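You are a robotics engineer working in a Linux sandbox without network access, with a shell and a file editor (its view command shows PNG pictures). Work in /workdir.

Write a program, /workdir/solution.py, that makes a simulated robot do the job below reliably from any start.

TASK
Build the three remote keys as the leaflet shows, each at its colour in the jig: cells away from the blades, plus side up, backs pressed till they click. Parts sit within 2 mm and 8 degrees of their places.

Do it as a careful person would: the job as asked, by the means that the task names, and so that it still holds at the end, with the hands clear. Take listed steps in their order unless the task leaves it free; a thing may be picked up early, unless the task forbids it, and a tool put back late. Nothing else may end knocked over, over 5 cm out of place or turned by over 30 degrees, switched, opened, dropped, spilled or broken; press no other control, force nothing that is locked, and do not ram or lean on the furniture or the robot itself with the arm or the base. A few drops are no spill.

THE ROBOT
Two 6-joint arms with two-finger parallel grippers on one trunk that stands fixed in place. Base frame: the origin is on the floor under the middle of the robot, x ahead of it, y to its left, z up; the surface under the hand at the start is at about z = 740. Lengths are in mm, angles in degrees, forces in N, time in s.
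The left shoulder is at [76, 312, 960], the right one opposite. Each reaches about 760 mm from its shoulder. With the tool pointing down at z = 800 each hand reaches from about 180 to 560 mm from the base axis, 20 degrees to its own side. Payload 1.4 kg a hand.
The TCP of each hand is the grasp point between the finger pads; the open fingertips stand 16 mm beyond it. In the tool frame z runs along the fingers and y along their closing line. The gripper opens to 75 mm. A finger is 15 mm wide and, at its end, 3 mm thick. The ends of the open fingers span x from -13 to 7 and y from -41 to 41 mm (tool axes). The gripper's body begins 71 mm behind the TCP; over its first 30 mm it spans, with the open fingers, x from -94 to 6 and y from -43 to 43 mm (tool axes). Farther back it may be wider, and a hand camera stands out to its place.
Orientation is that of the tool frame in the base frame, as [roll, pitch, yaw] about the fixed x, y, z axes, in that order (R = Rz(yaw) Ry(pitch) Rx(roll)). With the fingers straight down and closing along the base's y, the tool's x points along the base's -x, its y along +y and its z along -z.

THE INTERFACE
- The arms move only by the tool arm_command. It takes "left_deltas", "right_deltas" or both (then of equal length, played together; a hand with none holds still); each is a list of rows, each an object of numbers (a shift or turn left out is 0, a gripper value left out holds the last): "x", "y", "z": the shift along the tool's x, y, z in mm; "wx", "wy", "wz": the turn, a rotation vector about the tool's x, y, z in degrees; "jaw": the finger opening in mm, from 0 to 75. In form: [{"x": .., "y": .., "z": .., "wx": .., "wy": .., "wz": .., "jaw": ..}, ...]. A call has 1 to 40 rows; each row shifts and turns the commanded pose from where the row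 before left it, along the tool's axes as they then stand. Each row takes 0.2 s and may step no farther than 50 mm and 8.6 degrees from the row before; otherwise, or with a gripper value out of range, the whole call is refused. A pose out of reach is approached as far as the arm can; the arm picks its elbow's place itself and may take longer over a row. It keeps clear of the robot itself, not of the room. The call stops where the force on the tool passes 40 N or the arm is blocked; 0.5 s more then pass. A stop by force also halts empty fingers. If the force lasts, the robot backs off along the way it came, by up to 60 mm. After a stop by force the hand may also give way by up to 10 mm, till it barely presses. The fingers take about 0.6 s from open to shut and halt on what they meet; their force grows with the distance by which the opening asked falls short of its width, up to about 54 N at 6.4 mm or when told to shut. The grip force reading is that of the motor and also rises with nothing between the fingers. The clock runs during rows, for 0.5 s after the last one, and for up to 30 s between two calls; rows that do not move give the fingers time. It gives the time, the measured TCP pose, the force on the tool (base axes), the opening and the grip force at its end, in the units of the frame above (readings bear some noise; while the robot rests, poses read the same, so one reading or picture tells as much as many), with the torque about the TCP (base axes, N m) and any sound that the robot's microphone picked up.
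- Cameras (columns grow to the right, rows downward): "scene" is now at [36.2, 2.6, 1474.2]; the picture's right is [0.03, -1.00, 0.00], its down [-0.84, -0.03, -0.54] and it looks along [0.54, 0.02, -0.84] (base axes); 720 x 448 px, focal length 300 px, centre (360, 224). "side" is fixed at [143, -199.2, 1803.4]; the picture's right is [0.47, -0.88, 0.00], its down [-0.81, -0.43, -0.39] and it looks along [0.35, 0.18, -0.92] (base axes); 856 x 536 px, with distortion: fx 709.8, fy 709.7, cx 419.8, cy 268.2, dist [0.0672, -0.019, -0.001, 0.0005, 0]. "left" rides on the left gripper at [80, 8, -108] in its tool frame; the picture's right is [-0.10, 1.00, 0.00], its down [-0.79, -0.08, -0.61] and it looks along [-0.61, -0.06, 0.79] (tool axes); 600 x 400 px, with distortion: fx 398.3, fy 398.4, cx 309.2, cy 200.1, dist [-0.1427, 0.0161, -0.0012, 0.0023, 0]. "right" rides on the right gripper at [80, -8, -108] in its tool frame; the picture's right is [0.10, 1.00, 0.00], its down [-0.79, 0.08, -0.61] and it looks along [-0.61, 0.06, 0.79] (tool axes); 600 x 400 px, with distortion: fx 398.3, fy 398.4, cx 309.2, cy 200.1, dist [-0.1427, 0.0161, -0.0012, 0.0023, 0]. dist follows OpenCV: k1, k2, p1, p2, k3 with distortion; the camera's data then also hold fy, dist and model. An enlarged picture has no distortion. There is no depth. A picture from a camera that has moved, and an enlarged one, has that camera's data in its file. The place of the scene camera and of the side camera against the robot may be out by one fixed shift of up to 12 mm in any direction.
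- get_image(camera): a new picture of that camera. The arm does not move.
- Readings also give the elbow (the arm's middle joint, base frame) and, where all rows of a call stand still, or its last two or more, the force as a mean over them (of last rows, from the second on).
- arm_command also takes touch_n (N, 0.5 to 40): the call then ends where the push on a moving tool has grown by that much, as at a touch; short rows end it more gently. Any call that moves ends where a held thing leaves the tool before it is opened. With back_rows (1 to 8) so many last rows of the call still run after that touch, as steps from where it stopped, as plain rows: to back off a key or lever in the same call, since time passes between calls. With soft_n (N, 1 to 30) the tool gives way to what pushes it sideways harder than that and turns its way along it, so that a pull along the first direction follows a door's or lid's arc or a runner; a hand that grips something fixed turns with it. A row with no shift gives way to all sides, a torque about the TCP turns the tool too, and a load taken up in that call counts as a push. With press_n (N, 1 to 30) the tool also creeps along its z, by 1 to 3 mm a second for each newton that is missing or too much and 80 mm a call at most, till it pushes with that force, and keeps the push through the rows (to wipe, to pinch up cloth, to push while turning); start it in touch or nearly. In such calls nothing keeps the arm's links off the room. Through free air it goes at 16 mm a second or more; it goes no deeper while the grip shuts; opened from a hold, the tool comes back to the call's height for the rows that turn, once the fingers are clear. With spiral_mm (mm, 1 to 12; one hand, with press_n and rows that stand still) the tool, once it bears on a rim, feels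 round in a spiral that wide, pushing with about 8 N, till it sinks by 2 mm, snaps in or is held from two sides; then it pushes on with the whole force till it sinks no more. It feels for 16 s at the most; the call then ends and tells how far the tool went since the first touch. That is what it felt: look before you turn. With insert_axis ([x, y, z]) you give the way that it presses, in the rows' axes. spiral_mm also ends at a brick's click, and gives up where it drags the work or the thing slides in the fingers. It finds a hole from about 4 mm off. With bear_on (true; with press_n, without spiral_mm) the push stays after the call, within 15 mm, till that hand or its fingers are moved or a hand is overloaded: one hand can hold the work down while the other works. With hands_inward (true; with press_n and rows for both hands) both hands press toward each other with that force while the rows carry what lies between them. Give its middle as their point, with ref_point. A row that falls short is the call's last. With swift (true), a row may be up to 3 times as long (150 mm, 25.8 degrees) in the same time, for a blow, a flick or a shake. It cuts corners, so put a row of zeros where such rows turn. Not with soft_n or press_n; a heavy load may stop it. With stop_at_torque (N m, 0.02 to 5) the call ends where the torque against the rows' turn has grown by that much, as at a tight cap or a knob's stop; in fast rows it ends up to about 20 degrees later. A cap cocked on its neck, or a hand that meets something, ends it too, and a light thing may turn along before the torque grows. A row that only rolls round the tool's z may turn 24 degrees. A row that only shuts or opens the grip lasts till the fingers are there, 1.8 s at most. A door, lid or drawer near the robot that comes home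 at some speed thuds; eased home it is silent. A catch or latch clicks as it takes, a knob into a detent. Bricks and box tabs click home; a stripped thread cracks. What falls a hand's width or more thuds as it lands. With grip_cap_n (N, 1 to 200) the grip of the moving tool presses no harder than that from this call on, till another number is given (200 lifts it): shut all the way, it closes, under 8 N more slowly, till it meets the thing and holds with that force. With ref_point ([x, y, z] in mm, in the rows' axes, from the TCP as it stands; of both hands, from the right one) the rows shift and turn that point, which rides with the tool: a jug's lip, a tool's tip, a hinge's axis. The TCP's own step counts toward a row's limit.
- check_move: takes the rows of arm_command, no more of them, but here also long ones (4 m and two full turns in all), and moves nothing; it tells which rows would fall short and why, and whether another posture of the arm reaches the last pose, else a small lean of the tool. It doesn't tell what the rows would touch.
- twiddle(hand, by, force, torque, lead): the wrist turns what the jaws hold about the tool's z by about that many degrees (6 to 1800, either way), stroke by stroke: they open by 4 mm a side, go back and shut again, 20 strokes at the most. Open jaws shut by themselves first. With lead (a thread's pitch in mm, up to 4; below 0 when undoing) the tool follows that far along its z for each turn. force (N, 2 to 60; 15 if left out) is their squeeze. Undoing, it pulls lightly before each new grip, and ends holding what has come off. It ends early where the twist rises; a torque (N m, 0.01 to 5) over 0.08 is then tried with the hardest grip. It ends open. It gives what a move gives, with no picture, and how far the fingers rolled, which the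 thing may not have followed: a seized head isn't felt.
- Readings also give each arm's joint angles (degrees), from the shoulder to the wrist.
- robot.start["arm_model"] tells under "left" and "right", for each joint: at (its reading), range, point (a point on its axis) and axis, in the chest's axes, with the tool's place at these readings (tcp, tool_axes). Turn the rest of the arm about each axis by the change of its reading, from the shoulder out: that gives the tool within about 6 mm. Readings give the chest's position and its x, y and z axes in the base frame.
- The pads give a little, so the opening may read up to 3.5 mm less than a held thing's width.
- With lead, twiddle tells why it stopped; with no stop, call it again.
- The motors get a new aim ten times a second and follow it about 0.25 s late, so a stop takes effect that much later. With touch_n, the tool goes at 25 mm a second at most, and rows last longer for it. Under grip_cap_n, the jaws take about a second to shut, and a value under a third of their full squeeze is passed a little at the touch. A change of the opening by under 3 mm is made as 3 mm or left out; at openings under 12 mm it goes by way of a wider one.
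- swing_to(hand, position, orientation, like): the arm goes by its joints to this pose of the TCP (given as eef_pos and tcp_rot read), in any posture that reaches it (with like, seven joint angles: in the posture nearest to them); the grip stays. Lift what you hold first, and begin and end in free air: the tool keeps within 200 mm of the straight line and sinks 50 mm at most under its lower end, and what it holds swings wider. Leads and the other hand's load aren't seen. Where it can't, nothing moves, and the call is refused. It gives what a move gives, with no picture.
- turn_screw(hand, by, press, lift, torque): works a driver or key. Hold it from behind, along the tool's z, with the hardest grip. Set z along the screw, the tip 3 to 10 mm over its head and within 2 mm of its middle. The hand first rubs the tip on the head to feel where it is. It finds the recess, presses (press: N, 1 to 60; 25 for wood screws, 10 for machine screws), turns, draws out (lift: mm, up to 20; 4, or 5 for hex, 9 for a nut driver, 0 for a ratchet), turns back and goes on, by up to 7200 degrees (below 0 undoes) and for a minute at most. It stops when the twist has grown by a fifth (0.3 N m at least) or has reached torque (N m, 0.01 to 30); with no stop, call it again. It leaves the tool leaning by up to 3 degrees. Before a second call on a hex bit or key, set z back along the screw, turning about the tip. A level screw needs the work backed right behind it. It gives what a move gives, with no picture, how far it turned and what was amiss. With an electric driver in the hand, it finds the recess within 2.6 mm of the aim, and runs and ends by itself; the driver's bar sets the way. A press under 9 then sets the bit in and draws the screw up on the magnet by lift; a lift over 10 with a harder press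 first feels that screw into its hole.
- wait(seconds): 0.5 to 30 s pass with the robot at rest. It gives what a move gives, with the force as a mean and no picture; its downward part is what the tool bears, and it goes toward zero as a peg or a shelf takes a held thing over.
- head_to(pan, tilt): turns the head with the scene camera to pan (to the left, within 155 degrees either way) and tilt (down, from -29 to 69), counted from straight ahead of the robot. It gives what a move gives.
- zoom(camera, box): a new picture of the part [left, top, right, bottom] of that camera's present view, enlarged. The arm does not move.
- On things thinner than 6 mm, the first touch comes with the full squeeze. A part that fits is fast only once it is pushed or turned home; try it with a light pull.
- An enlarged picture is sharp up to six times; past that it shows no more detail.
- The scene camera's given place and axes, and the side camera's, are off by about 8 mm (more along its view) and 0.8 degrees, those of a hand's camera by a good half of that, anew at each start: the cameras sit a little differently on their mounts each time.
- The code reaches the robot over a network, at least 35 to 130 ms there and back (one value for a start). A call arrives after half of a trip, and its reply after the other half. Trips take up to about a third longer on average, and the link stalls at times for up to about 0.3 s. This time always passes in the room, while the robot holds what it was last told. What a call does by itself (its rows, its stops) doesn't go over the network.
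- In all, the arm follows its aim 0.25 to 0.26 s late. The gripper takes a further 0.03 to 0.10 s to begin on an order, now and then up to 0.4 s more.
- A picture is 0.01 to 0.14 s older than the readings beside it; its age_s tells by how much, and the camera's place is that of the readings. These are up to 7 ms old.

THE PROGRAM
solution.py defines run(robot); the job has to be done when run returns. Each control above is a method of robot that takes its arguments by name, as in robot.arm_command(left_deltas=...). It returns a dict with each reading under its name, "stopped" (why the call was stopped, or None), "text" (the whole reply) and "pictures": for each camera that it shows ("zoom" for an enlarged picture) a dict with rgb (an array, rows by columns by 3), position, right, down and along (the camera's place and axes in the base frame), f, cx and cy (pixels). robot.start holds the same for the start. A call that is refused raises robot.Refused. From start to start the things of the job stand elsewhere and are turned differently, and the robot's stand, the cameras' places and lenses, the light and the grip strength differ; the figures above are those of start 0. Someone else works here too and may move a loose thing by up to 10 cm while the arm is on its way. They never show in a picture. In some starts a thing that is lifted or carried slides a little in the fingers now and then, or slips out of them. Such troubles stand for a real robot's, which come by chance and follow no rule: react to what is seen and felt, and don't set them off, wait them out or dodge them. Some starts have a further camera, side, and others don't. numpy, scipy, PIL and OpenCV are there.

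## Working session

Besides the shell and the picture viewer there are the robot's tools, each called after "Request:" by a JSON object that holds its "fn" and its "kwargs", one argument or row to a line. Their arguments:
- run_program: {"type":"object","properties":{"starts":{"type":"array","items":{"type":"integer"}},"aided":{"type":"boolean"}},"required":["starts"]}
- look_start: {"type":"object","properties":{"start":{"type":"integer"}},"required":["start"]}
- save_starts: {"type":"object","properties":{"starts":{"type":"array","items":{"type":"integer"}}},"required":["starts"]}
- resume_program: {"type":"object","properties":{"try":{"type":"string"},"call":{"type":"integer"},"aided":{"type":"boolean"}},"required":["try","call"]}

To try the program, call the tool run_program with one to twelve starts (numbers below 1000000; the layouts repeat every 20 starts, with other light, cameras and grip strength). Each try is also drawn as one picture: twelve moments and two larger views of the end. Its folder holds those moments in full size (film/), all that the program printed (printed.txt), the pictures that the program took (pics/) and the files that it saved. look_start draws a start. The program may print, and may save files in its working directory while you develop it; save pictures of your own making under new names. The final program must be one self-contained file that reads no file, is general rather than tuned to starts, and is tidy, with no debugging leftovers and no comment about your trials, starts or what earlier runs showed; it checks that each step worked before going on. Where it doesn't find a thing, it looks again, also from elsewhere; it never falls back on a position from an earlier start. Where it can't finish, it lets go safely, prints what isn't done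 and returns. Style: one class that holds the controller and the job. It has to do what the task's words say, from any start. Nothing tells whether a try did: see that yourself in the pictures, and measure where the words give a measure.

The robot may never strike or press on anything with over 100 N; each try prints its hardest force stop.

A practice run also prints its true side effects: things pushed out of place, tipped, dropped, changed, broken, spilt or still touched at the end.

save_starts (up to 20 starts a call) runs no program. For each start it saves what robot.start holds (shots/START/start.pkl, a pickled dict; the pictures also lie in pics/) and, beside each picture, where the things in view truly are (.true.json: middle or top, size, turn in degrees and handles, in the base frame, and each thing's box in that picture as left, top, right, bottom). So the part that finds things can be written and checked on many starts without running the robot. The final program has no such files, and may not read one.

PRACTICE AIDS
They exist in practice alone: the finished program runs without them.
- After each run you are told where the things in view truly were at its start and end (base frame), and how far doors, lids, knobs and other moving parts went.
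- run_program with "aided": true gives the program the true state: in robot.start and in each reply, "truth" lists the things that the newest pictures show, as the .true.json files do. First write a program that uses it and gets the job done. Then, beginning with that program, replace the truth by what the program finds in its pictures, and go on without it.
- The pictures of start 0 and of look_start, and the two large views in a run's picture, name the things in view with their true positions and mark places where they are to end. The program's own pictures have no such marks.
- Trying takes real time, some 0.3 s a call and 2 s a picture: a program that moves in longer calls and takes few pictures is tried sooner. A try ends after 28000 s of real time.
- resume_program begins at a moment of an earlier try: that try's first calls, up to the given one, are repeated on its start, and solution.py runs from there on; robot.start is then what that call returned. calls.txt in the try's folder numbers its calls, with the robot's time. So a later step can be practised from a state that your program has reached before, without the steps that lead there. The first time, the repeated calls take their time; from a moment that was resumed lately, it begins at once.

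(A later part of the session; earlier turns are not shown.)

```bash
cd /workdir && dev/sm 071 2>&1 | tail -60; grep -n -B20 STOPPED runs/071_start232/log.txt | cut -c1-260 | head -120
```

```text
== 071_start232 |17 shR INJECT !30 injected |40 shR SEARCH SD |94 shW INJECT !133 injected |143 shW SEARCH SD |209 shB SD SD |330 boR INJECT !345 injected |355 boR SEARCH INJECT !376 injected |386 boW SD T442:2.9[-2.4 -1.5 2.1] |447 boB |480 boR SD TURN_OVER SEARCH |641 ceR INJECT !693 injected |703 ceR (778 sl11.6 xy-0.8,-0.4 0.7/0.99) N (797 sl2.1 xy0.3,1.2 0.95/0.96) |798 ceW INJECT !829 injected |839 ceW !889 stopped in row 1 (left hand): the force on the tool passed its limit a |900 ceB N (984 sl3.7 xy-1.1,0.1 1.0/0.99) |985 ceW INJECT !1008 injected |1018 ceW N |1134 baR SD T1199:2.5[-2.5 -2.5 1.0] P11 |1210 baW T1242:2.5[-2.6 -2.0 1.4] P11 (1253 sl0.3 xy-0.1,-0.6 0.86/0.94) |1253 baB INJECT !1272 injected |1282 baB SD TURN_OVER SEARCH P11 (1378 sl0.3 xy-0.6,-0.6 0.88/0.97) END 1378
== 071_start233 |17 shR |47 shW INJECT !65 injected |75 shW |110 shB SD SD INJECT !147 injected |157 shB |202 boR INJECT !217 injected |227 boR INJECT !240 injected |250 boW |280 boB |311 boR |350 ceR INJECT !401 injected |411 ceR N |507 ceW INJECT !534 injected |544 ceW N |653 ceB INJECT !708 injected |718 ceB SEARCH SD (816 sl2.2 xy0.7,0.2 0.84/1.0) N |839 baR P14 |892 baW P11 (929 sl9.7 xy-0.1,-0.5 0.81/0.88) |929 baB P11 END 985
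== 071_start234 |17 shR INJECT !35 injected |45 shR SD |101 shW !103 a shell is not where it was |113 shW SD INJECT !153 injected |163 shB SD INJECT !202 injected |212 shB SEARCH |248 shW !250 a shell is not where it was |260 shW |314 boR (343 sl2.1 xy0.6,-0.7 0.73/0.74) |343 boW INJECT !363 injected |373 boW |408 boB SD TURN_OVER SEARCH |529 ceR INJECT !545 injected |555 ceR N (598 sl4.1 xy-1.0,1.0 0.99/0.92) |599 ceW INJECT !619 injected |629 ceW (703 sl8.9 xy0.2,-0.2 0.51/1.0) N |724 ceB INJECT !758 injected |768 ceB SD TURN_OVER SEARCH (945 sl4.0 xy1.5,0.4 0.9/1.0) N |969 baR DRAG SEARCH SD INJECT !1020 injected |1030 baR P20 |1078 baW DRAG SEARCH SD INJECT !1121 injected |1131 baW P11 |1178 baB T1218:2.9[-2.6 -2.4 1.0] P11 END 1229
== 071_start236 |17 shR INJECT !32 injected |42 shR |70 shW |107 shB SD |172 boR |204 boW |236 boB INJECT !253 injected |263 boB SD SD TURN_OVER SEARCH |401 ceR INJECT !419 injected |429 ceR INJECT !448 injected |458 ceW (510 sl2.1 xy1.6,-0.8 0.99/1.0) N |524 ceB SD N |594 ceR SD (663 sl1.2 xy2.0,-1.2 0.92/1.0) N |689 baR SD P14 |762 baW DRAG SEARCH SD INJECT !809 injected |819 baW T893:2.9[-2.1 -2.9 0.9] P11 (904 sl4.7 xy0.0,-0.5 0.87/0.86) |904 baB SD INJECT !951 injected |961 baB SD P11 END 1025
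== 071_start238 |17 shR |47 shW |84 shB |136 boR !148 the fingers have missed a board |159 boR |206 boW INJECT !225 injected |235 boW SD |294 boB |342 ceR INJECT !363 injected |373 ceR (426 sl5.1 xy0.6,-0.6 0.86/0.99) N |443 ceW !492 the fingers have missed a cell |503 ceW !507 a cell is not where it was |517 ceB INJECT !564 injected |574 ceB SEARCH SD INJECT !626 injected |636 ceW SEARCH N |686 ceB !689 a cell is not where it was |699 ceB SEARCH !719 a cell is not where it was |729 ceB SEARCH !743 a cell is not where it was |753 ceB SEARCH SD !793 stopped in row 1 (left hand): the force on the tool passed its limit a SD |814 ceB TURN_OVER SEARCH (937 sl12.4 xy1.3,-0.1 0.7/0.99) N |962 baR T990:2.9[-1.8 -1.8 1.2] P11 |1001 baW INJECT !1019 injected |1029 baW P11 |1068 baB SD INJECT !1116 injected |1126 baB P14 END 1166
== 071_start239 |17 shR |46 shW |85 shB SD !118 a shell is not where it was |129 shB INJECT !144 injected |154 shB |200 boR (231 sl1.3 xy-0.4,-0.7 0.69/0.7) |231 boW INJECT !249 injected |259 boW SEARCH |298 boB SEARCH (336 sl3.6 xy2.8,0.5 0.52/0.86) N |362 ceR INJECT !378 injected |388 ceR INJECT !406 injected |416 ceW N |504 ceB SD TURN_OVER SEARCH N |670 ceR SD INJECT !698 injected |708 ceR N (747 sl4.2 xy-0.2,0.1 0.91/0.93) |758 baR SD INJECT !786 injected |796 baR T828:2.5[-1.4 2.2 1.2] P11 |839 baW SD P11 (914 sl4.2 xy-0.5,0.4 0.94/0.79) |914 baB P14 END 958
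== 071_start240 |17 shR |52 shW INJECT !81 injected |91 shW |123 shB SD INJECT !140 injected |150 shB |202 boR |235 boW INJECT !256 injected |266 boW |296 boB SD TURN_OVER SEARCH |417 ceR INJECT !439 injected |449 ceR (495 sl3.9 xy0.2,0.5 0.83/0.84) N (507 sl4.9 xy-0.2,0.8 0.89/0.84) |508 ceW N |569 ceB (607 sl8.6 xy-1.0,-0.6 0.75/0.88) N |635 baR SD INJECT !685 injected |695 baR P11 |741 baW P11 (790 sl8.9 xy-0.3,-0.5 0.95/0.86) |790 baB P14 END 836
== 071_start241 |17 shR |43 shW |80 shB INJECT !106 injected |116 shB SD |186 boR INJECT !201 injected |211 boR |255 boW |284 boB |366 ceR INJECT !384 injected |394 ceR N |459 ceW INJECT !498 injected |508 ceW N |577 ceB SD INJECT !601 injected |611 ceB (648 sl3.8 xy0.8,0.1 0.95/1.0) N |675 baR T716:2.5[-1.5 -1.9 1.3] P11 |727 baW INJECT !747 injected |757 baW T790:2.5[-1.8 -1.8 1.0] P14 (802 sl5.0 xy-0.1,-0.5 0.92/0.86) |802 baB P11 END 851
1-1  SURVEY
2-12  CALIBRATE right
3-14  CALIBRATE left
4-17  FIT_PART shell red
5-17   plan 89 left turn 0 tool [493.5 132.1 774.5 0.0 -30.0 2.7] w 38 0.2s
6-17   PICK shell0 
7-17    plan 89 left turn 0 tool [493.5 132.1 774.5 0.0 -30.0 2.7] w 38 0.1s
8-19    look l cam 0.94/655/1 jump 2.7 0.6 shell 0.95 [494.2 132.0 755.0 0.0 -0.0 2.8]F
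9-21    look l cam 0.94/614/1 jump 0.5 0.1 shell 0.98 [494.2 132.0 755.0 -0.0 -0.0 2.8]F
10-22    servo 1 left [1.2 -1.1 1.5 -0.1 -0.3 -0.3] F [-2.7 1.7 1.9]
11-23    look l cam 0.93/611/1 jump 0.3 0.0 shell 0.96 [494.2 132.1 755.0 -0.0 -0.0 2.8]F
12-24    servo 1 left [0.8 -0.3 0.1 -0.1 -0.4 -0.3] F [0.0 -0.6 2.6]
13-25    look l cam 0.90/585/1 jump 0.4 0.0 shell 0.95 [494.1 132.0 755.0 -0.0 -0.0 2.8]F
14-25    servo 0 left [0.8 -0.4 0.4 -0.1 -0.3 -0.3] F [0.0 -0.6 2.6]
15-26    jaw 34.5 37.1 21.6
16-27    INJECT shell 2 7
17:27    STOPPED injected
--
68-91     jaw 50.0 49.9 0.2
69-94   look r cam 0.89/351/1 jump 1.7 0.4
70-94   SEATED? shell [-0.5 -0.4 -0.2 -0.1 0.2] flat [-0.7 -0.5 0.0] 0.99 0.99
71-94  FIT_PART shell white
72-94   plan 86 right turn 0 tool [499.9 67.3 774.5 0.0 -30.0 2.4] w 38 0.1s
73-94   PICK shell1 
74-94    plan 86 right turn 0 tool [499.9 67.3 774.5 0.0 -30.0 2.4] w 38 0.1s
75-96    look r cam 0.77/551/1 jump 0.9 0.2 shell 0.98 [500.7 67.4 755.0 0.0 -0.0 2.4]F
76-98    look r cam 0.80/492/1 jump 0.3 0.1 shell 0.94 [500.6 67.4 755.0 -0.0 -0.0 2.4]F
77-99    servo 1 left [0.6 0.6 1.1 0.2 -0.2 0.1] F [-2.4 -2.3 1.5]
78-100    look r cam 0.81/462/1 jump 0.2 0.1 shell 0.93 [500.6 67.4 755.0 -0.0 -0.0 2.4]F
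79-102    servo 2 left [-0.2 0.3 -0.3 0.1 -0.0 0.1] F [2.9 2.7 0.7]
80-103    look r cam 0.79/443/1 jump 0.7 0.0 shell 0.91 [500.6 67.4 755.0 -0.0 -0.0 2.4]F
81-115    servo 12 left [0.5 0.6 1.4 0.0 0.1 0.0] F [-0.8 -0.6 2.5]
82-116    look r cam 0.80/442/1 jump 0.5 0.1 shell 0.92 [500.6 67.3 755.0 -0.0 -0.0 2.5]F
83-125    servo 9 left [-0.6 -0.3 -0.5 -0.1 0.3 0.1] F [-4.9 -5.2 1.2]
84-126    look r cam 0.78/446/1 jump 0.3 0.1 shell 0.90 [500.6 67.4 755.0 -0.0 -0.0 2.5]F
85-127    jaw 34.5 37.1 21.3
86-129    look r cam 0.70/390/2 jump 0.7 0.1 held 0.86 [-10.1 -0.0 -18.0 -0.3 29.9 0.1] at [492.3 68.8 788.6 0.2 -0.5 2.5]
87-130   INJECT shell 4 10
88:130   STOPPED injected
--
207-317     jaw 50.0 49.9 0.0
208-320   look r cam 0.90/548/1 jump 0.3 0.1
209-320   SEATED? shell [-0.7 -0.4 0.1 0.2 0.3] flat [-0.6 -0.4 0.1] 0.98 0.98
210-320  SURVEY
211-330  FIT_PART board red
212-330   plan 29 right turn 0 tool [481.7 -365.1 775.1 0.0 0.0 -79.9] w 24.8 0.7s
213-330   plan 29 right turn 0 tool [479.3 -298.0 775.1 0.0 0.0 -73.2] w 24.8 0.7s
214-330   plan 28 right turn 0 tool [480.5 -420.4 775.1 0.0 0.0 -73.0] w 24.8 0.8s
215-330   PICK board5 
216-330    plan 28 right turn 0 tool [480.5 -420.4 775.1 0.0 0.0 -73.0] w 24.8 0.6s
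217-332    look r cam 0.93/265/1 jump 1.4 0.3 board 0.94 [495.6 -420.7 755.0 0.0 -0.0 -0.8]F
218-334    look r cam 0.91/261/1 jump 0.2 0.1 board 0.90 [495.6 -420.6 755.0 0.0 -0.0 -0.8]F
219-335    servo 1 left [-0.4 0.6 -0.7 0.3 0.1 -0.0] F [0.6 -0.5 1.9]
220-336    look r cam 0.88/263/1 jump 0.2 0.0 board 0.83 [495.6 -420.7 755.0 0.0 -0.0 -0.8]F
221-337    servo 1 left [0.2 0.3 -0.3 0.4 0.2 -0.0] F [1.8 -1.3 2.1]
222-338    look r cam 0.86/258/1 jump 0.2 0.0 board 0.77 [495.7 -420.7 755.0 0.0 -0.0 -0.9]F
223-338    servo 0 left [0.0 0.4 -0.2 0.4 0.2 0.0] F [1.8 -1.3 2.1]
224-339    jaw 19.3 23.4 34.1
225-341    look r cam 0.94/143/1 jump 0.8 0.2 held 0.77 [5.0 14.2 -19.9 -0.4 -0.2 71.9] at [496.1 -420.7 790.2 -0.1 -0.4 -0.9]
226-342   INJECT board 8 19
227:342   STOPPED injected
--
231-355  FIT_PART board red
232-355   SEARCH board5 False
233-357    look r cam 0.91/662/1 jump 0.7 0.2
234-359    look r cam 0.89/499/1 jump 1.1 0.2
235-361    look r cam 0.92/683/1 jump 0.7 0.2 board 0.59 [542.7 -252.7 739.1 -0.6 -5.6 179.0]-
236-361   plan 29 right turn 0 tool [481.7 -365.1 775.1 0.0 0.0 -79.9] w 24.8 1.0s
237-361   plan 29 right turn 0 tool [479.3 -298.0 775.1 0.0 0.0 -73.2] w 24.8 0.6s
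238-361   plan 164 right turn None tool [544.5 -252.9 757.6 -5.6 0.6 -91.0] w 60.6 0.1s
239-361   PICK board3 
240-361    plan 29 right turn 0 tool [481.7 -365.1 775.1 0.0 0.0 -79.9] w 24.8 0.7s
241-363    look r cam 0.91/229/1 jump 0.2 0.1 board 0.94 [496.9 -367.3 755.0 0.0 -0.0 -7.8]F
242-365    look r cam 0.89/223/1 jump 0.5 0.1 board 0.89 [497.0 -367.3 755.0 0.0 -0.0 -7.7]F
243-366    servo 1 left [0.5 -0.4 1.2 -0.2 0.2 -0.1] F [0.0 0.1 0.8]
244-367    look r cam 0.88/217/1 jump 0.7 0.0 board 0.87 [496.9 -367.4 755.0 0.0 -0.0 -7.7]F
245-368    servo 1 left [0.8 -0.8 0.5 -0.1 0.2 -0.0] F [0.4 -0.1 0.6]
246-369    look r cam 0.82/208/1 jump 0.3 0.1 board 0.75 [496.9 -367.5 755.0 0.0 -0.0 -7.7]F
247-369    servo 0 left [0.8 -1.0 0.5 -0.1 0.2 0.0] F [0.4 -0.1 0.6]
248-370    jaw 19.3 23.4 34.5
249-372    look r cam 0.87/121/1 jump 0.8 0.2 held 0.79 [3.6 14.2 -20.6 0.2 -0.1 71.9] at [497.4 -367.1 790.9 0.1 -0.2 -7.8]
250-373   INJECT board 15 16
251:373   STOPPED injected
--
401-631  SURVEY
402-641  FIT_PART cell red
403-641   plan 84 left turn 165 tool [606.5 58.8 771.7 -0.0 -30.0 -27.6] w 20 1.3s
404-641   plan 65 left turn 300 tool [592.1 134.2 762.9 -0.0 -25.0 -27.0] w 20 1.1s
405-641   plan 118 left turn None tool [598.2 185.3 765.6 -0.0 -22.5 17.0] w 20 0.2s
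406-641   PICK cell10 
407-641    plan 65 left turn 300 tool [592.1 134.2 762.9 -0.0 -25.0 -27.0] w 20 1.2s
408-643    look l cam 0.80/374/1 jump 0.6 0.2 cell 0.98 [595.4 132.5 746.0 -0.0 0.0 -47.0]F
409-644    INK 0.336 o0.68 [0]
410-646    look l cam 0.76/272/1 jump 1.1 0.1 cell 0.99 [595.4 132.4 746.0 -0.0 0.0 -47.0]F
411-649    servo 3 left [-1.1 0.1 -1.4 0.2 0.0 -0.0] F [-8.4 3.9 0.6]
412-650    look l cam 0.78/261/1 jump 0.4 0.1 cell 0.97 [595.5 132.4 746.0 -0.0 0.0 -47.0]F
413-662    servo 12 left [0.8 -0.6 1.1 -0.0 -0.4 -0.0] F [3.6 -0.2 4.6]
414-663    look l cam 0.75/253/1 jump 0.6 0.0 cell 0.95 [595.5 132.4 746.0 -0.0 0.0 -47.0]F
415-675    servo 12 left [1.4 -0.7 1.6 -0.2 -0.6 -0.0] F [-0.3 1.8 3.7]
416-676    look l cam 0.77/255/1 jump 0.2 0.1 cell 0.97 [595.6 132.4 746.0 -0.0 0.0 -47.0]F
417-687    servo 11 left [0.6 -0.5 1.0 -0.2 -0.4 -0.1] F [4.9 -0.4 4.2]
418-688    look l cam 0.76/253/1 jump 0.5 0.1 cell 0.99 [595.6 132.4 746.0 -0.0 0.0 -47.0]F
419-689    jaw 16.5 18.7 21.2
420-690    INJECT cell 5 9
421:690    STOPPED injected
--
465-797   SEATED? cell [-0.3 1.6 0.7 0.0 2.1] flat [0.3 1.2 0.0] 0.95 0.96
466-798   INK 0.334 o0.64 [0]
467-798  FIT_PART cell white
468-798   plan 92 left turn 150 tool [605.4 59.4 771.3 -0.0 -35.0 -27.6] w 20 0.9s
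469-798   plan 118 left turn None tool [598.2 185.3 765.6 -0.0 -22.5 17.0] w 20 0.2s
470-798   PICK cell9 
471-798    plan 92 left turn 150 tool [605.4 59.4 771.3 -0.0 -35.0 -27.6] w 20 0.8s
472-800    look l cam 0.78/333/1 jump 0.9 0.3 cell 0.94 [610.7 56.6 755.0 -0.0 0.0 172.4]F
473-801    INK 0.237 o0.53 [0]
474-803    look l cam 0.72/249/1 jump 0.8 0.1 cell 0.94 [610.5 56.4 755.0 0.0 0.0 172.4]F
475-805    servo 2 left [0.8 0.3 -0.8 0.1 -0.2 -0.0] F [-3.5 2.9 1.7]
476-806    look l cam 0.73/238/1 jump 0.1 0.1 cell 0.97 [610.6 56.4 755.0 0.0 0.0 172.4]F
477-818    servo 12 left [-0.5 0.3 -0.6 0.1 0.1 0.0] F [-4.7 2.1 1.2]
478-819    look l cam 0.71/242/1 jump 0.7 0.1 cell 0.92 [610.6 56.4 755.0 0.0 0.0 172.4]F
```

```bash
cd /workdir && dev/lg 071_start232 839 902 | cut -c1-330; echo ------; dev/lg 071_start238 686 815 | cut -c1-260
```

```text
839 FIT_PART cell white
839 plan 96 left turn 270 tool [572.1 21.0 756.3 0 -35.0 -63.3] w 20 0.7s
839 plan 118 left turn None tool [598.2 185.3 765.6 0 -22.5 17.0] w 20 0.2s
839 PICK cell9 
839 plan 96 left turn 270 tool [572.1 21.0 756.3 0 -35.0 -63.3] w 20 0.6s
841 look l cam 0.68/1014/2 jump 1.5 0.3 cell 0.96 [575.0 15.8 740.0 0 0 -103.3]F
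842 INK 0.277 o0.57 [0]
844 look l cam 0.64/968/3 jump 1.5 0.2 cell 0.94 [575.0 15.4 740.0 0 0 -103.3]F
845 servo 1 left [-1.1 0.3 0 0.2 0.2 -0.0] F [-4.0 2.3 2.2]
846 look l cam 0.62/907/2 jump 0.7 0.2 cell 0.96 [575.0 15.6 740.0 0 0 -103.3]F
858 servo 12 left [-1.6 -0.1 4.8 -0.6 0.8 -0.1] F [-3.4 3.9 7.9]
859 look l cam 0.59/883/2 jump 0.2 0.1 cell 0.95 [575.0 15.5 740.0 0 0 -103.3]F
871 servo 12 left [-1.5 -0.4 5.3 -0.1 0.6 -0.1] F [-0.3 3.3 10.3]
872 look l cam 0.59/866/2 jump 0.4 0.1 cell 0.92 [575.1 15.5 740.0 0 0 -103.3]F
884 servo 12 left [-1.2 0.3 4.8 -0.5 0.8 -0.2] F [-1.2 3.9 9.2]
885 look l cam 0.59/867/2 jump 0.4 0.1 cell 0.95 [575.1 15.5 740.0 0 0 -103.3]F
886 STOPPED stopped in row 1 (left hand): the force on the tool passed its limit at 83 N (the readings are from after the stop); the commanded pose is now the measured on
889 TROUBLE pick stopped in row 1 (left hand): the force on the tool passed its limit at 83 N (the readings are from after the stop); the commanded pose is now the measur
889 TROUBLE fit_part stopped in row 1 (left hand): the force on the tool passed its limit at 83 N (the readings are from after the stop); the commanded pose is now the me
889 RECOVER
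889 SURVEY
900 FIT_PART cell blue
900 plan 98 right turn 210 tool [572.4 11.4 756.6 0 -30.0 56.7] w 20 0.7s
900 plan 118 left turn None tool [598.2 185.3 765.6 0 -22.5 17.0] w 20 0.4s
900 PICK cell9 
900 plan 98 right turn 210 tool [572.4 11.4 756.6 0 -30.0 56.7] w 20 0.6s
902 look r cam 0.68/106/2 jump 1.7 0.2 cell 0.96 [572.7 13.0 740.0 0 0 -103.3]F
------
686 INK 0.296 o0.73 [0]
686 FIT_PART cell blue
686 plan 155 left turn None tool [521.4 81.1 767.5 2.3 -11.0 9.1] w 20 0.4s
686 PICK cell11 
686 plan 155 left turn None tool [521.4 81.1 767.5 2.3 -11.0 9.1] w 20 0.4s
689 look l cam 0.83/449/1 jump 1.6 0.4 cell LOST
689 TROUBLE pick a cell is not where it was
689 TROUBLE fit_part a cell is not where it was
689 RECOVER
689 SURVEY
699 FIT_PART cell blue
699 SEARCH cell11 True
701 look l cam 0.84/963/1 jump 1.4 0.1
704 look r cam 0.84/743/1 jump 2.5 0.1 cell LOST
707 look l cam 0.86/913/1 jump 1.5 0.1
709 look l cam 0.84/521/1 jump 1.1 0.2
712 look r cam 0.88/967/1 jump 0.6 0.1 cell LOST
715 look l cam 0.80/623/1 jump 0.9 0.3
717 look l cam 0.83/517/1 jump 1.1 0.2 cell 1.00 [521.1 81.8 750.2 -7.2 -12.4 -148.1]
717 plan 155 left turn None tool [521.9 81.2 767.5 2.5 -10.9 10.3] w 20 0.4s
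717 PICK cell11 
717 plan 155 left turn None tool [521.9 81.2 767.5 2.5 -10.9 10.3] w 20 0.4s
719 look l cam 0.81/432/1 jump 1.8 0.2 cell LOST
719 TROUBLE pick a cell is not where it was
719 TROUBLE fit_part a cell is not where it was
719 RECOVER
719 SURVEY
729 FIT_PART cell blue
729 SEARCH cell11 True
731 look l cam 0.83/970/1 jump 1.5 0.2
734 look r cam 0.85/742/1 jump 0.8 0.1 cell LOST
737 look l cam 0.88/777/1 jump 0.3 0.3
739 look l cam 0.82/514/1 jump 0.7 0.2
741 look l cam 0.83/504/1 jump 0.2 0.2 cell 0.99 [519.7 83.0 751.8 -0.7 -14.7 -178.8]
741 plan 190 left turn None tool [519.9 80.4 769.0 8.3 -17.3 27.7] w 20 0.3s
741 PICK cell11 
741 plan 190 left turn None tool [519.9 80.4 769.0 8.3 -17.3 27.7] w 20 0.4s
743 look l cam 0.84/427/1 jump 1.0 0.2 cell LOST
743 TROUBLE pick a cell is not where it was
743 TROUBLE fit_part a cell is not where it was
743 RECOVER
743 SURVEY
753 FIT_PART cell blue
753 SEARCH cell11 True
755 look l cam 0.84/944/1 jump 1.2 0.3
757 look l cam 0.89/718/1 jump 1.1 0.2
759 look l cam 0.81/539/1 jump 1.0 0.2
762 look r cam 0.86/911/1 jump 1.2 0.1 cell LOST
765 look l cam 0.82/671/1 jump 1.1 0.3
767 look l cam 0.81/508/1 jump 0.5 0.2 cell 0.98 [519.5 84.7 753.9 -15.2 0.8 -90.2]
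767 plan 165 left turn None tool [519.3 82.2 768.7 8.9 -21.9 25.7] w 20 0.5s
767 PICK cell11 
767 plan 165 left turn None tool [519.3 82.2 768.7 8.9 -21.9 25.7] w 20 0.3s
769 look l cam 0.85/429/1 jump 0.3 0.4 cell 0.33 [519.8 85.8 753.8 -15.0 -0.1 -89.9]
770 INK 0.004 o0.49 [166]
771 look l cam 0.90/389/1 jump 0 0.0 cell 0.39 [519.1 85.4 754.6 -13.5 0.1 -90.0]-
771 plan 118 left turn None tool [518.9 87.8 771.8 -7.0 -18.1 -27.1] w 20 0.4s
773 look l cam 0.79/1152/1 jump 0.7 0.5 cell 0.60 [519.0 85.4 754.6 -13.3 -0.8 -89.8]-
774 INK 0.005 o0.58 [166]
776 look l cam 0.78/1124/1 jump 0.8 0.1 cell 0.54 [519.2 85.3 754.6 -13.3 -0.8 -89.8]-
778 servo 2 left [-0.4 0.1 -1.2 -0.2 0.5 -0.0] F [4.0 -0.6 -1.7]
779 look l cam 0.77/1084/1 jump 0.5 0.2 cell 0.66 [519.2 85.3 754.6 -13.3 -0.8 -89.8]-
780 servo 1 left [-0.2 -0.6 0.5 -0.1 0.2 0.0] F [-4.1 1.4 6.1]
781 look l cam 0.66/1041/2 jump 0.7 0.1 cell 0.60 [519.3 85.4 754.6 -13.4 -0.7 -89.8]-
781 servo 0 left [-0.1 0 0.4 0 0.1 0.0] F [-4.1 1.4 6.1]
782 jaw 16.5 18.5 15.5
784 look l cam 0.81/1116/1 jump 1.4 0.2 held 0.83 [-4.5 0.1 -17.4 -29.6 14.2 -66.4] at [513.7 88.8 790.5 -16.1 -0.4 -92.5]
784 SET_DOWN left 
786 look l cam 0.74/831/1 jump 0.9 0.4 held 0.95 [-4.5 0.1 -17.4 -29.3 14.1 -66.4] at [327.1 -34.4 792.4 0.2 0.2 -120.1]
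788 servo 2 left [-0.2 0.7 -1.9 0.2 0.1 -0.0] F [1.1 -2.7 -2.4]
789 look l cam 0.65/614/2 jump 0.7 0.2 held 0.91 [-4.5 0.1 -17.4 -29.2 14.1 -66.3] at [337.7 -48.9 750.6 0.1 0 -120.2]
790 STOPPED stopped in row 1 (left hand): the force on the tool passed its limit at 40 N (the readings are from after the stop); the commanded pose is now the measured on
793 TROUBLE set_down stopped in row 1 (left hand): the force on the tool passed its limit at 40 N (the readings are from after the stop); the commanded pose is now the me
793 TROUBLE fit_part stopped in row 1 (left hand): the force on the tool passed its limit at 40 N (the readings are from after the stop); the commanded pose is now the me
793 RECOVER
793 SET_DOWN left 
796 look l cam 0.73/956/1 jump 0.4 0.1 held 0.89 [-4.5 0.1 -17.3 -29.2 14.0 -66.3] at [325.4 13.3 792.0 0.3 0 -105.2]
798 servo 2 left [0.1 -1.0 2.8 -0.2 -0.3 -0.2] F [0.8 0 -2.5]
799 look l cam 0.66/684/2 jump 1.9 0 held 0.92 [-4.5 0.1 -17.3 -29.2 13.9 -66.3] at [340.0 0.7 754.2 0.4 -0.2 -105.3]
800 servo 1 left [-1.7 0.3 0.3 0 0.0 -0.3] F [-0.2 2.5 3.3]
800 LET_GO left 8
801 jaw 28.0 27.5 0.0
804 look l cam 0.86/409/1 jump 1.0 0.2 cell 1.00 [336.8 0.9 740.0 0 0 -105.3]F-
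804 SURVEY
814 FIT_PART cell blue
814 plan 35 left turn 0 tool [334.1 -2.8 756.7 0 29.0 -125.3] w 20 1.3s
814 PICK cell11 
814 plan 35 left turn 0 tool [334.1 -2.8 756.7 0 29.0 -125.3] w 20 1.4s
```

```bash
cd /workdir && wc -l src/*.py && cat src/f_move.py
```

```text
   103 src/a_geometry.py
   229 src/b_models.py
   275 src/c_vision.py
   387 src/d_see.py
   176 src/e_arm.py
   150 src/f_move.py
    73 src/g_plan.py
   505 src/h_job.py
     3 src/z_run.py
  1901 total
    # ------------------------------------------------------------ moving

    def solve(self, arm, goal):
        """Joint angles that put the fingers truly at the goal, or None."""
        q = inverse(arm.hand, goal @ frame(z=-25))
        q = inverse(arm.hand, goal) if q is None else q
        for _ in range(3):
            if q is not None:
                q = inverse(arm.hand, goal @ inv(self.tool(arm, q)) @ forward(arm.hand, q))
        return q

    def reach(self, arm, goal):
        q = self.solve(arm, goal)
        if q is None or q[2] < 22:
            raise RuntimeError("a pose is out of reach")
        return q

    def send(self, arm, path, jaw=None, jaw_row=0):
        """Leads the arm's aim through the given joint angles, a row for each."""
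        rows = []
        for q in path:
            q = arm.aim if q is None else np.clip(q, JOINT_RANGE[:, 0] + [1, 1, 17, 1, 1, 1], JOINT_RANGE[:, 1] - 1)
            step = offset(forward(arm.hand, arm.aim), forward(arm.hand, q))
            count = int(max(norm(step[:3]) / 45, norm(step[3:]) / 8)) + 1
            stages = [twist(step * i / count) for i in range(count + 1)]
            rows += [dict(zip(("x", "y", "z", "wx", "wy", "wz"), offset(a, b).round(6).tolist()))
                     for a, b in zip(stages, stages[1:])]
            arm.aim = q
        if jaw is not None:
            rows[jaw_row]["jaw"] = arm.jaw = float(np.clip(jaw, 0, 75))
        for first in range(0, len(rows), 40):
            self.note(self.robot.arm_command(**{arm.hand + "_deltas": rows[first:first + 40]}))
            if arm.part:
                arm.part.pose = self.tool(arm, arm.motors - arm.slack) @ arm.hold
            reason = self.reading["stopped"]
            if reason or "out of reach" in self.reading["text"]:
                self.back_off(arm)
                raise RuntimeError(reason or "the arm has fallen short")

    def back_off(self, arm):
        """After a stop the arms' aims are unknown: lifts the hand into free air and sets them anew."""
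        for _ in range(3):
            pose = forward(arm.hand, arm.motors)
            step = offset(pose, above(pose, (pose @ TIP)[2] + 40))[:3] / 5
            self.note(self.robot.arm_command(**{arm.hand + "_deltas": [dict(zip("xyz", step.tolist()))] * 5}))
            if all([self.reset_aim(each) for each in self.arms.values()]):
                return

    def reset_aim(self, arm):
        arm.aim = arm.motors
        pose = forward(arm.hand, arm.aim)
        angles = Rotation.from_matrix(pose[:3, :3]).as_euler("xyz", degrees=True)
        try:
            self.note(self.robot.swing_to(hand=arm.hand, position=pose[:3, 3].tolist(), orientation=angles.tolist()))
        except self.robot.Refused:
            return False
        return not self.reading["stopped"]

    def lead(self, arm, way):
        """How far beyond its goal each joint is aimed, to get there against its friction."""
        return arm.lag.mean(0) + np.clip(way / JOINT_STEP, -1, 1) * (arm.lag[1] - arm.lag[0]) / 2

    def glide(self, arm, goals, pace=20, jaw=None, jaw_row=0):
        """Moves through the poses without dipping between them, at so many mm a row."""
        path, start = [], self.joints(arm)
        for goal in goals:
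            end = self.reach(arm, goal)
            first, last = forward(arm.hand, start), forward(arm.hand, end)
            count = int(max(norm((last - first)[:3, 3]) / pace, abs(end - start).max() / 5)) + 1
            lead = self.lead(arm, end - start)
            for share in np.arange(1, count + 1) / count:
                q = start + share * (end - start)
                pose = forward(arm.hand, q)
                level = inverse(arm.hand, frame(z=first[2, 3] + share * (last - first)[2, 3] - pose[2, 3]) @ pose)
                path.append((q if level is None else level) + lead)
            start = end
        self.send(arm, path, jaw, jaw_row)

    def rise(self, arm):
        """Lifts the hand to the height at which it clears everything on the table."""
        tool = self.tool(arm)
        if (tool @ TIP)[2] < CARRY_HEIGHT - 8:
            stages = [frame(z=9) @ tool, above(frame(z=9) @ tool)]
            self.glide(arm, [stage for stage in stages if self.solve(arm, stage) is not None]
                       or [above(tool @ frame(z=-30))], 6)

    def travel(self, arm, goal, jaw=None):
        for other in self.arms.values():
            if other is not arm:
                self.park(other)
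        self.rise(arm)
        self.glide(arm, [goal], 20 if arm.part else 35, jaw)

    def park(self, arm):
        m = MIRROR[arm.hand]
        goal = pointing_down(250, -420 * m, 960, -30 * m)
        if norm(offset(self.tool(arm), goal)) > 40:
            self.rise(arm)
            self.glide(arm, [goal], 40)

    def set_jaw(self, arm, opening):
        self.send(arm, [None] * 3, opening)

    def servo(self, arm, goal, tolerance, point=TIP, calls=20):
        """Works the joints against their friction till a point of the tool is as it would be at the goal.

        The tolerance is given along and about the room's axes. Returns the number of moves made.
        """
        def error(pose):
            turn = Rotation.from_matrix(goal[:3, :3] @ pose[:3, :3].T).as_rotvec(degrees=True)
            return np.r_[((goal - pose) @ point)[:3], turn] / tolerance

        moved = np.ones(6, bool)
        for call in range(calls):
            q, aim = self.joints(arm), arm.aim
            miss = error(self.tool(arm, q))
            if abs(miss).max() < 1:
                return call
            if abs(self.reach(arm, goal) - q).max() > 3 or norm(miss[:3] * tolerance[:3]) > 12:
                self.glide(arm, [goal], 6)
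                continue
            rates = np.array([(miss - error(self.tool(arm, q + 0.01 * e))) / 0.01 for e in np.eye(6)]).T
            free = np.ones(6)
            for j in (1, 2, 4, 5, 3, 0):
                used = rates * free
                way = np.linalg.solve(used.T @ used + 0.01 * np.eye(6), used.T @ miss)
                free[j] = abs(way[j]) > JOINT_STEP[j] * self.rng.uniform(0.3, 0.7)
            sign = np.sign(way) * free
            lead = np.where(sign > 0, arm.lag[1], arm.lag[0]) + np.clip(way, -3, 3)
            lead = np.where(~moved & (sign * (aim - q - lead) > -0.1), aim - q + sign * 0.15, lead)
            middle, half = arm.lag.mean(0), np.maximum(arm.lag[1] - arm.lag[0], 0) / 2
            lead = np.where(free, lead, np.clip(aim - q, middle - 0.7 * half, middle + 0.7 * half))
            self.send(arm, [q + lead])
            now = self.joints(arm)
            moved = sign * (now - q) > 0.4 * JOINT_STEP
            for j in np.flatnonzero(moved):
                side = int(sign[j] > 0)
                arm.lag[side, j] += 0.3 * np.clip(q[j] + lead[j] - now[j] - arm.lag[side, j], -0.5, 0.5)
            arm.lag = np.clip(arm.lag, JOINT_LAG - 0.6, JOINT_LAG + 0.6)
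        return calls

    def push(self, arm, force, point=TIP, goal=None):
        """Leads the aim so far beyond a pose (by default that of now) that a point of the tool exerts this force."""
        q = self.joints(arm)
        tool = self.tool(arm, q)
        way = np.zeros(6) if goal is None else self.reach(arm, goal) - q
        levers = np.array([((self.tool(arm, q + 0.01 * e) - tool) @ point)[:3] for e in np.eye(6)]) / np.radians(10)
        aim = q + way + self.lead(arm, way) + np.degrees(levers @ force / JOINT_STIFFNESS)
        self.send(arm, np.linspace(arm.aim, aim, 4 + int(abs(aim - arm.aim).max() / 4))[1:])
```

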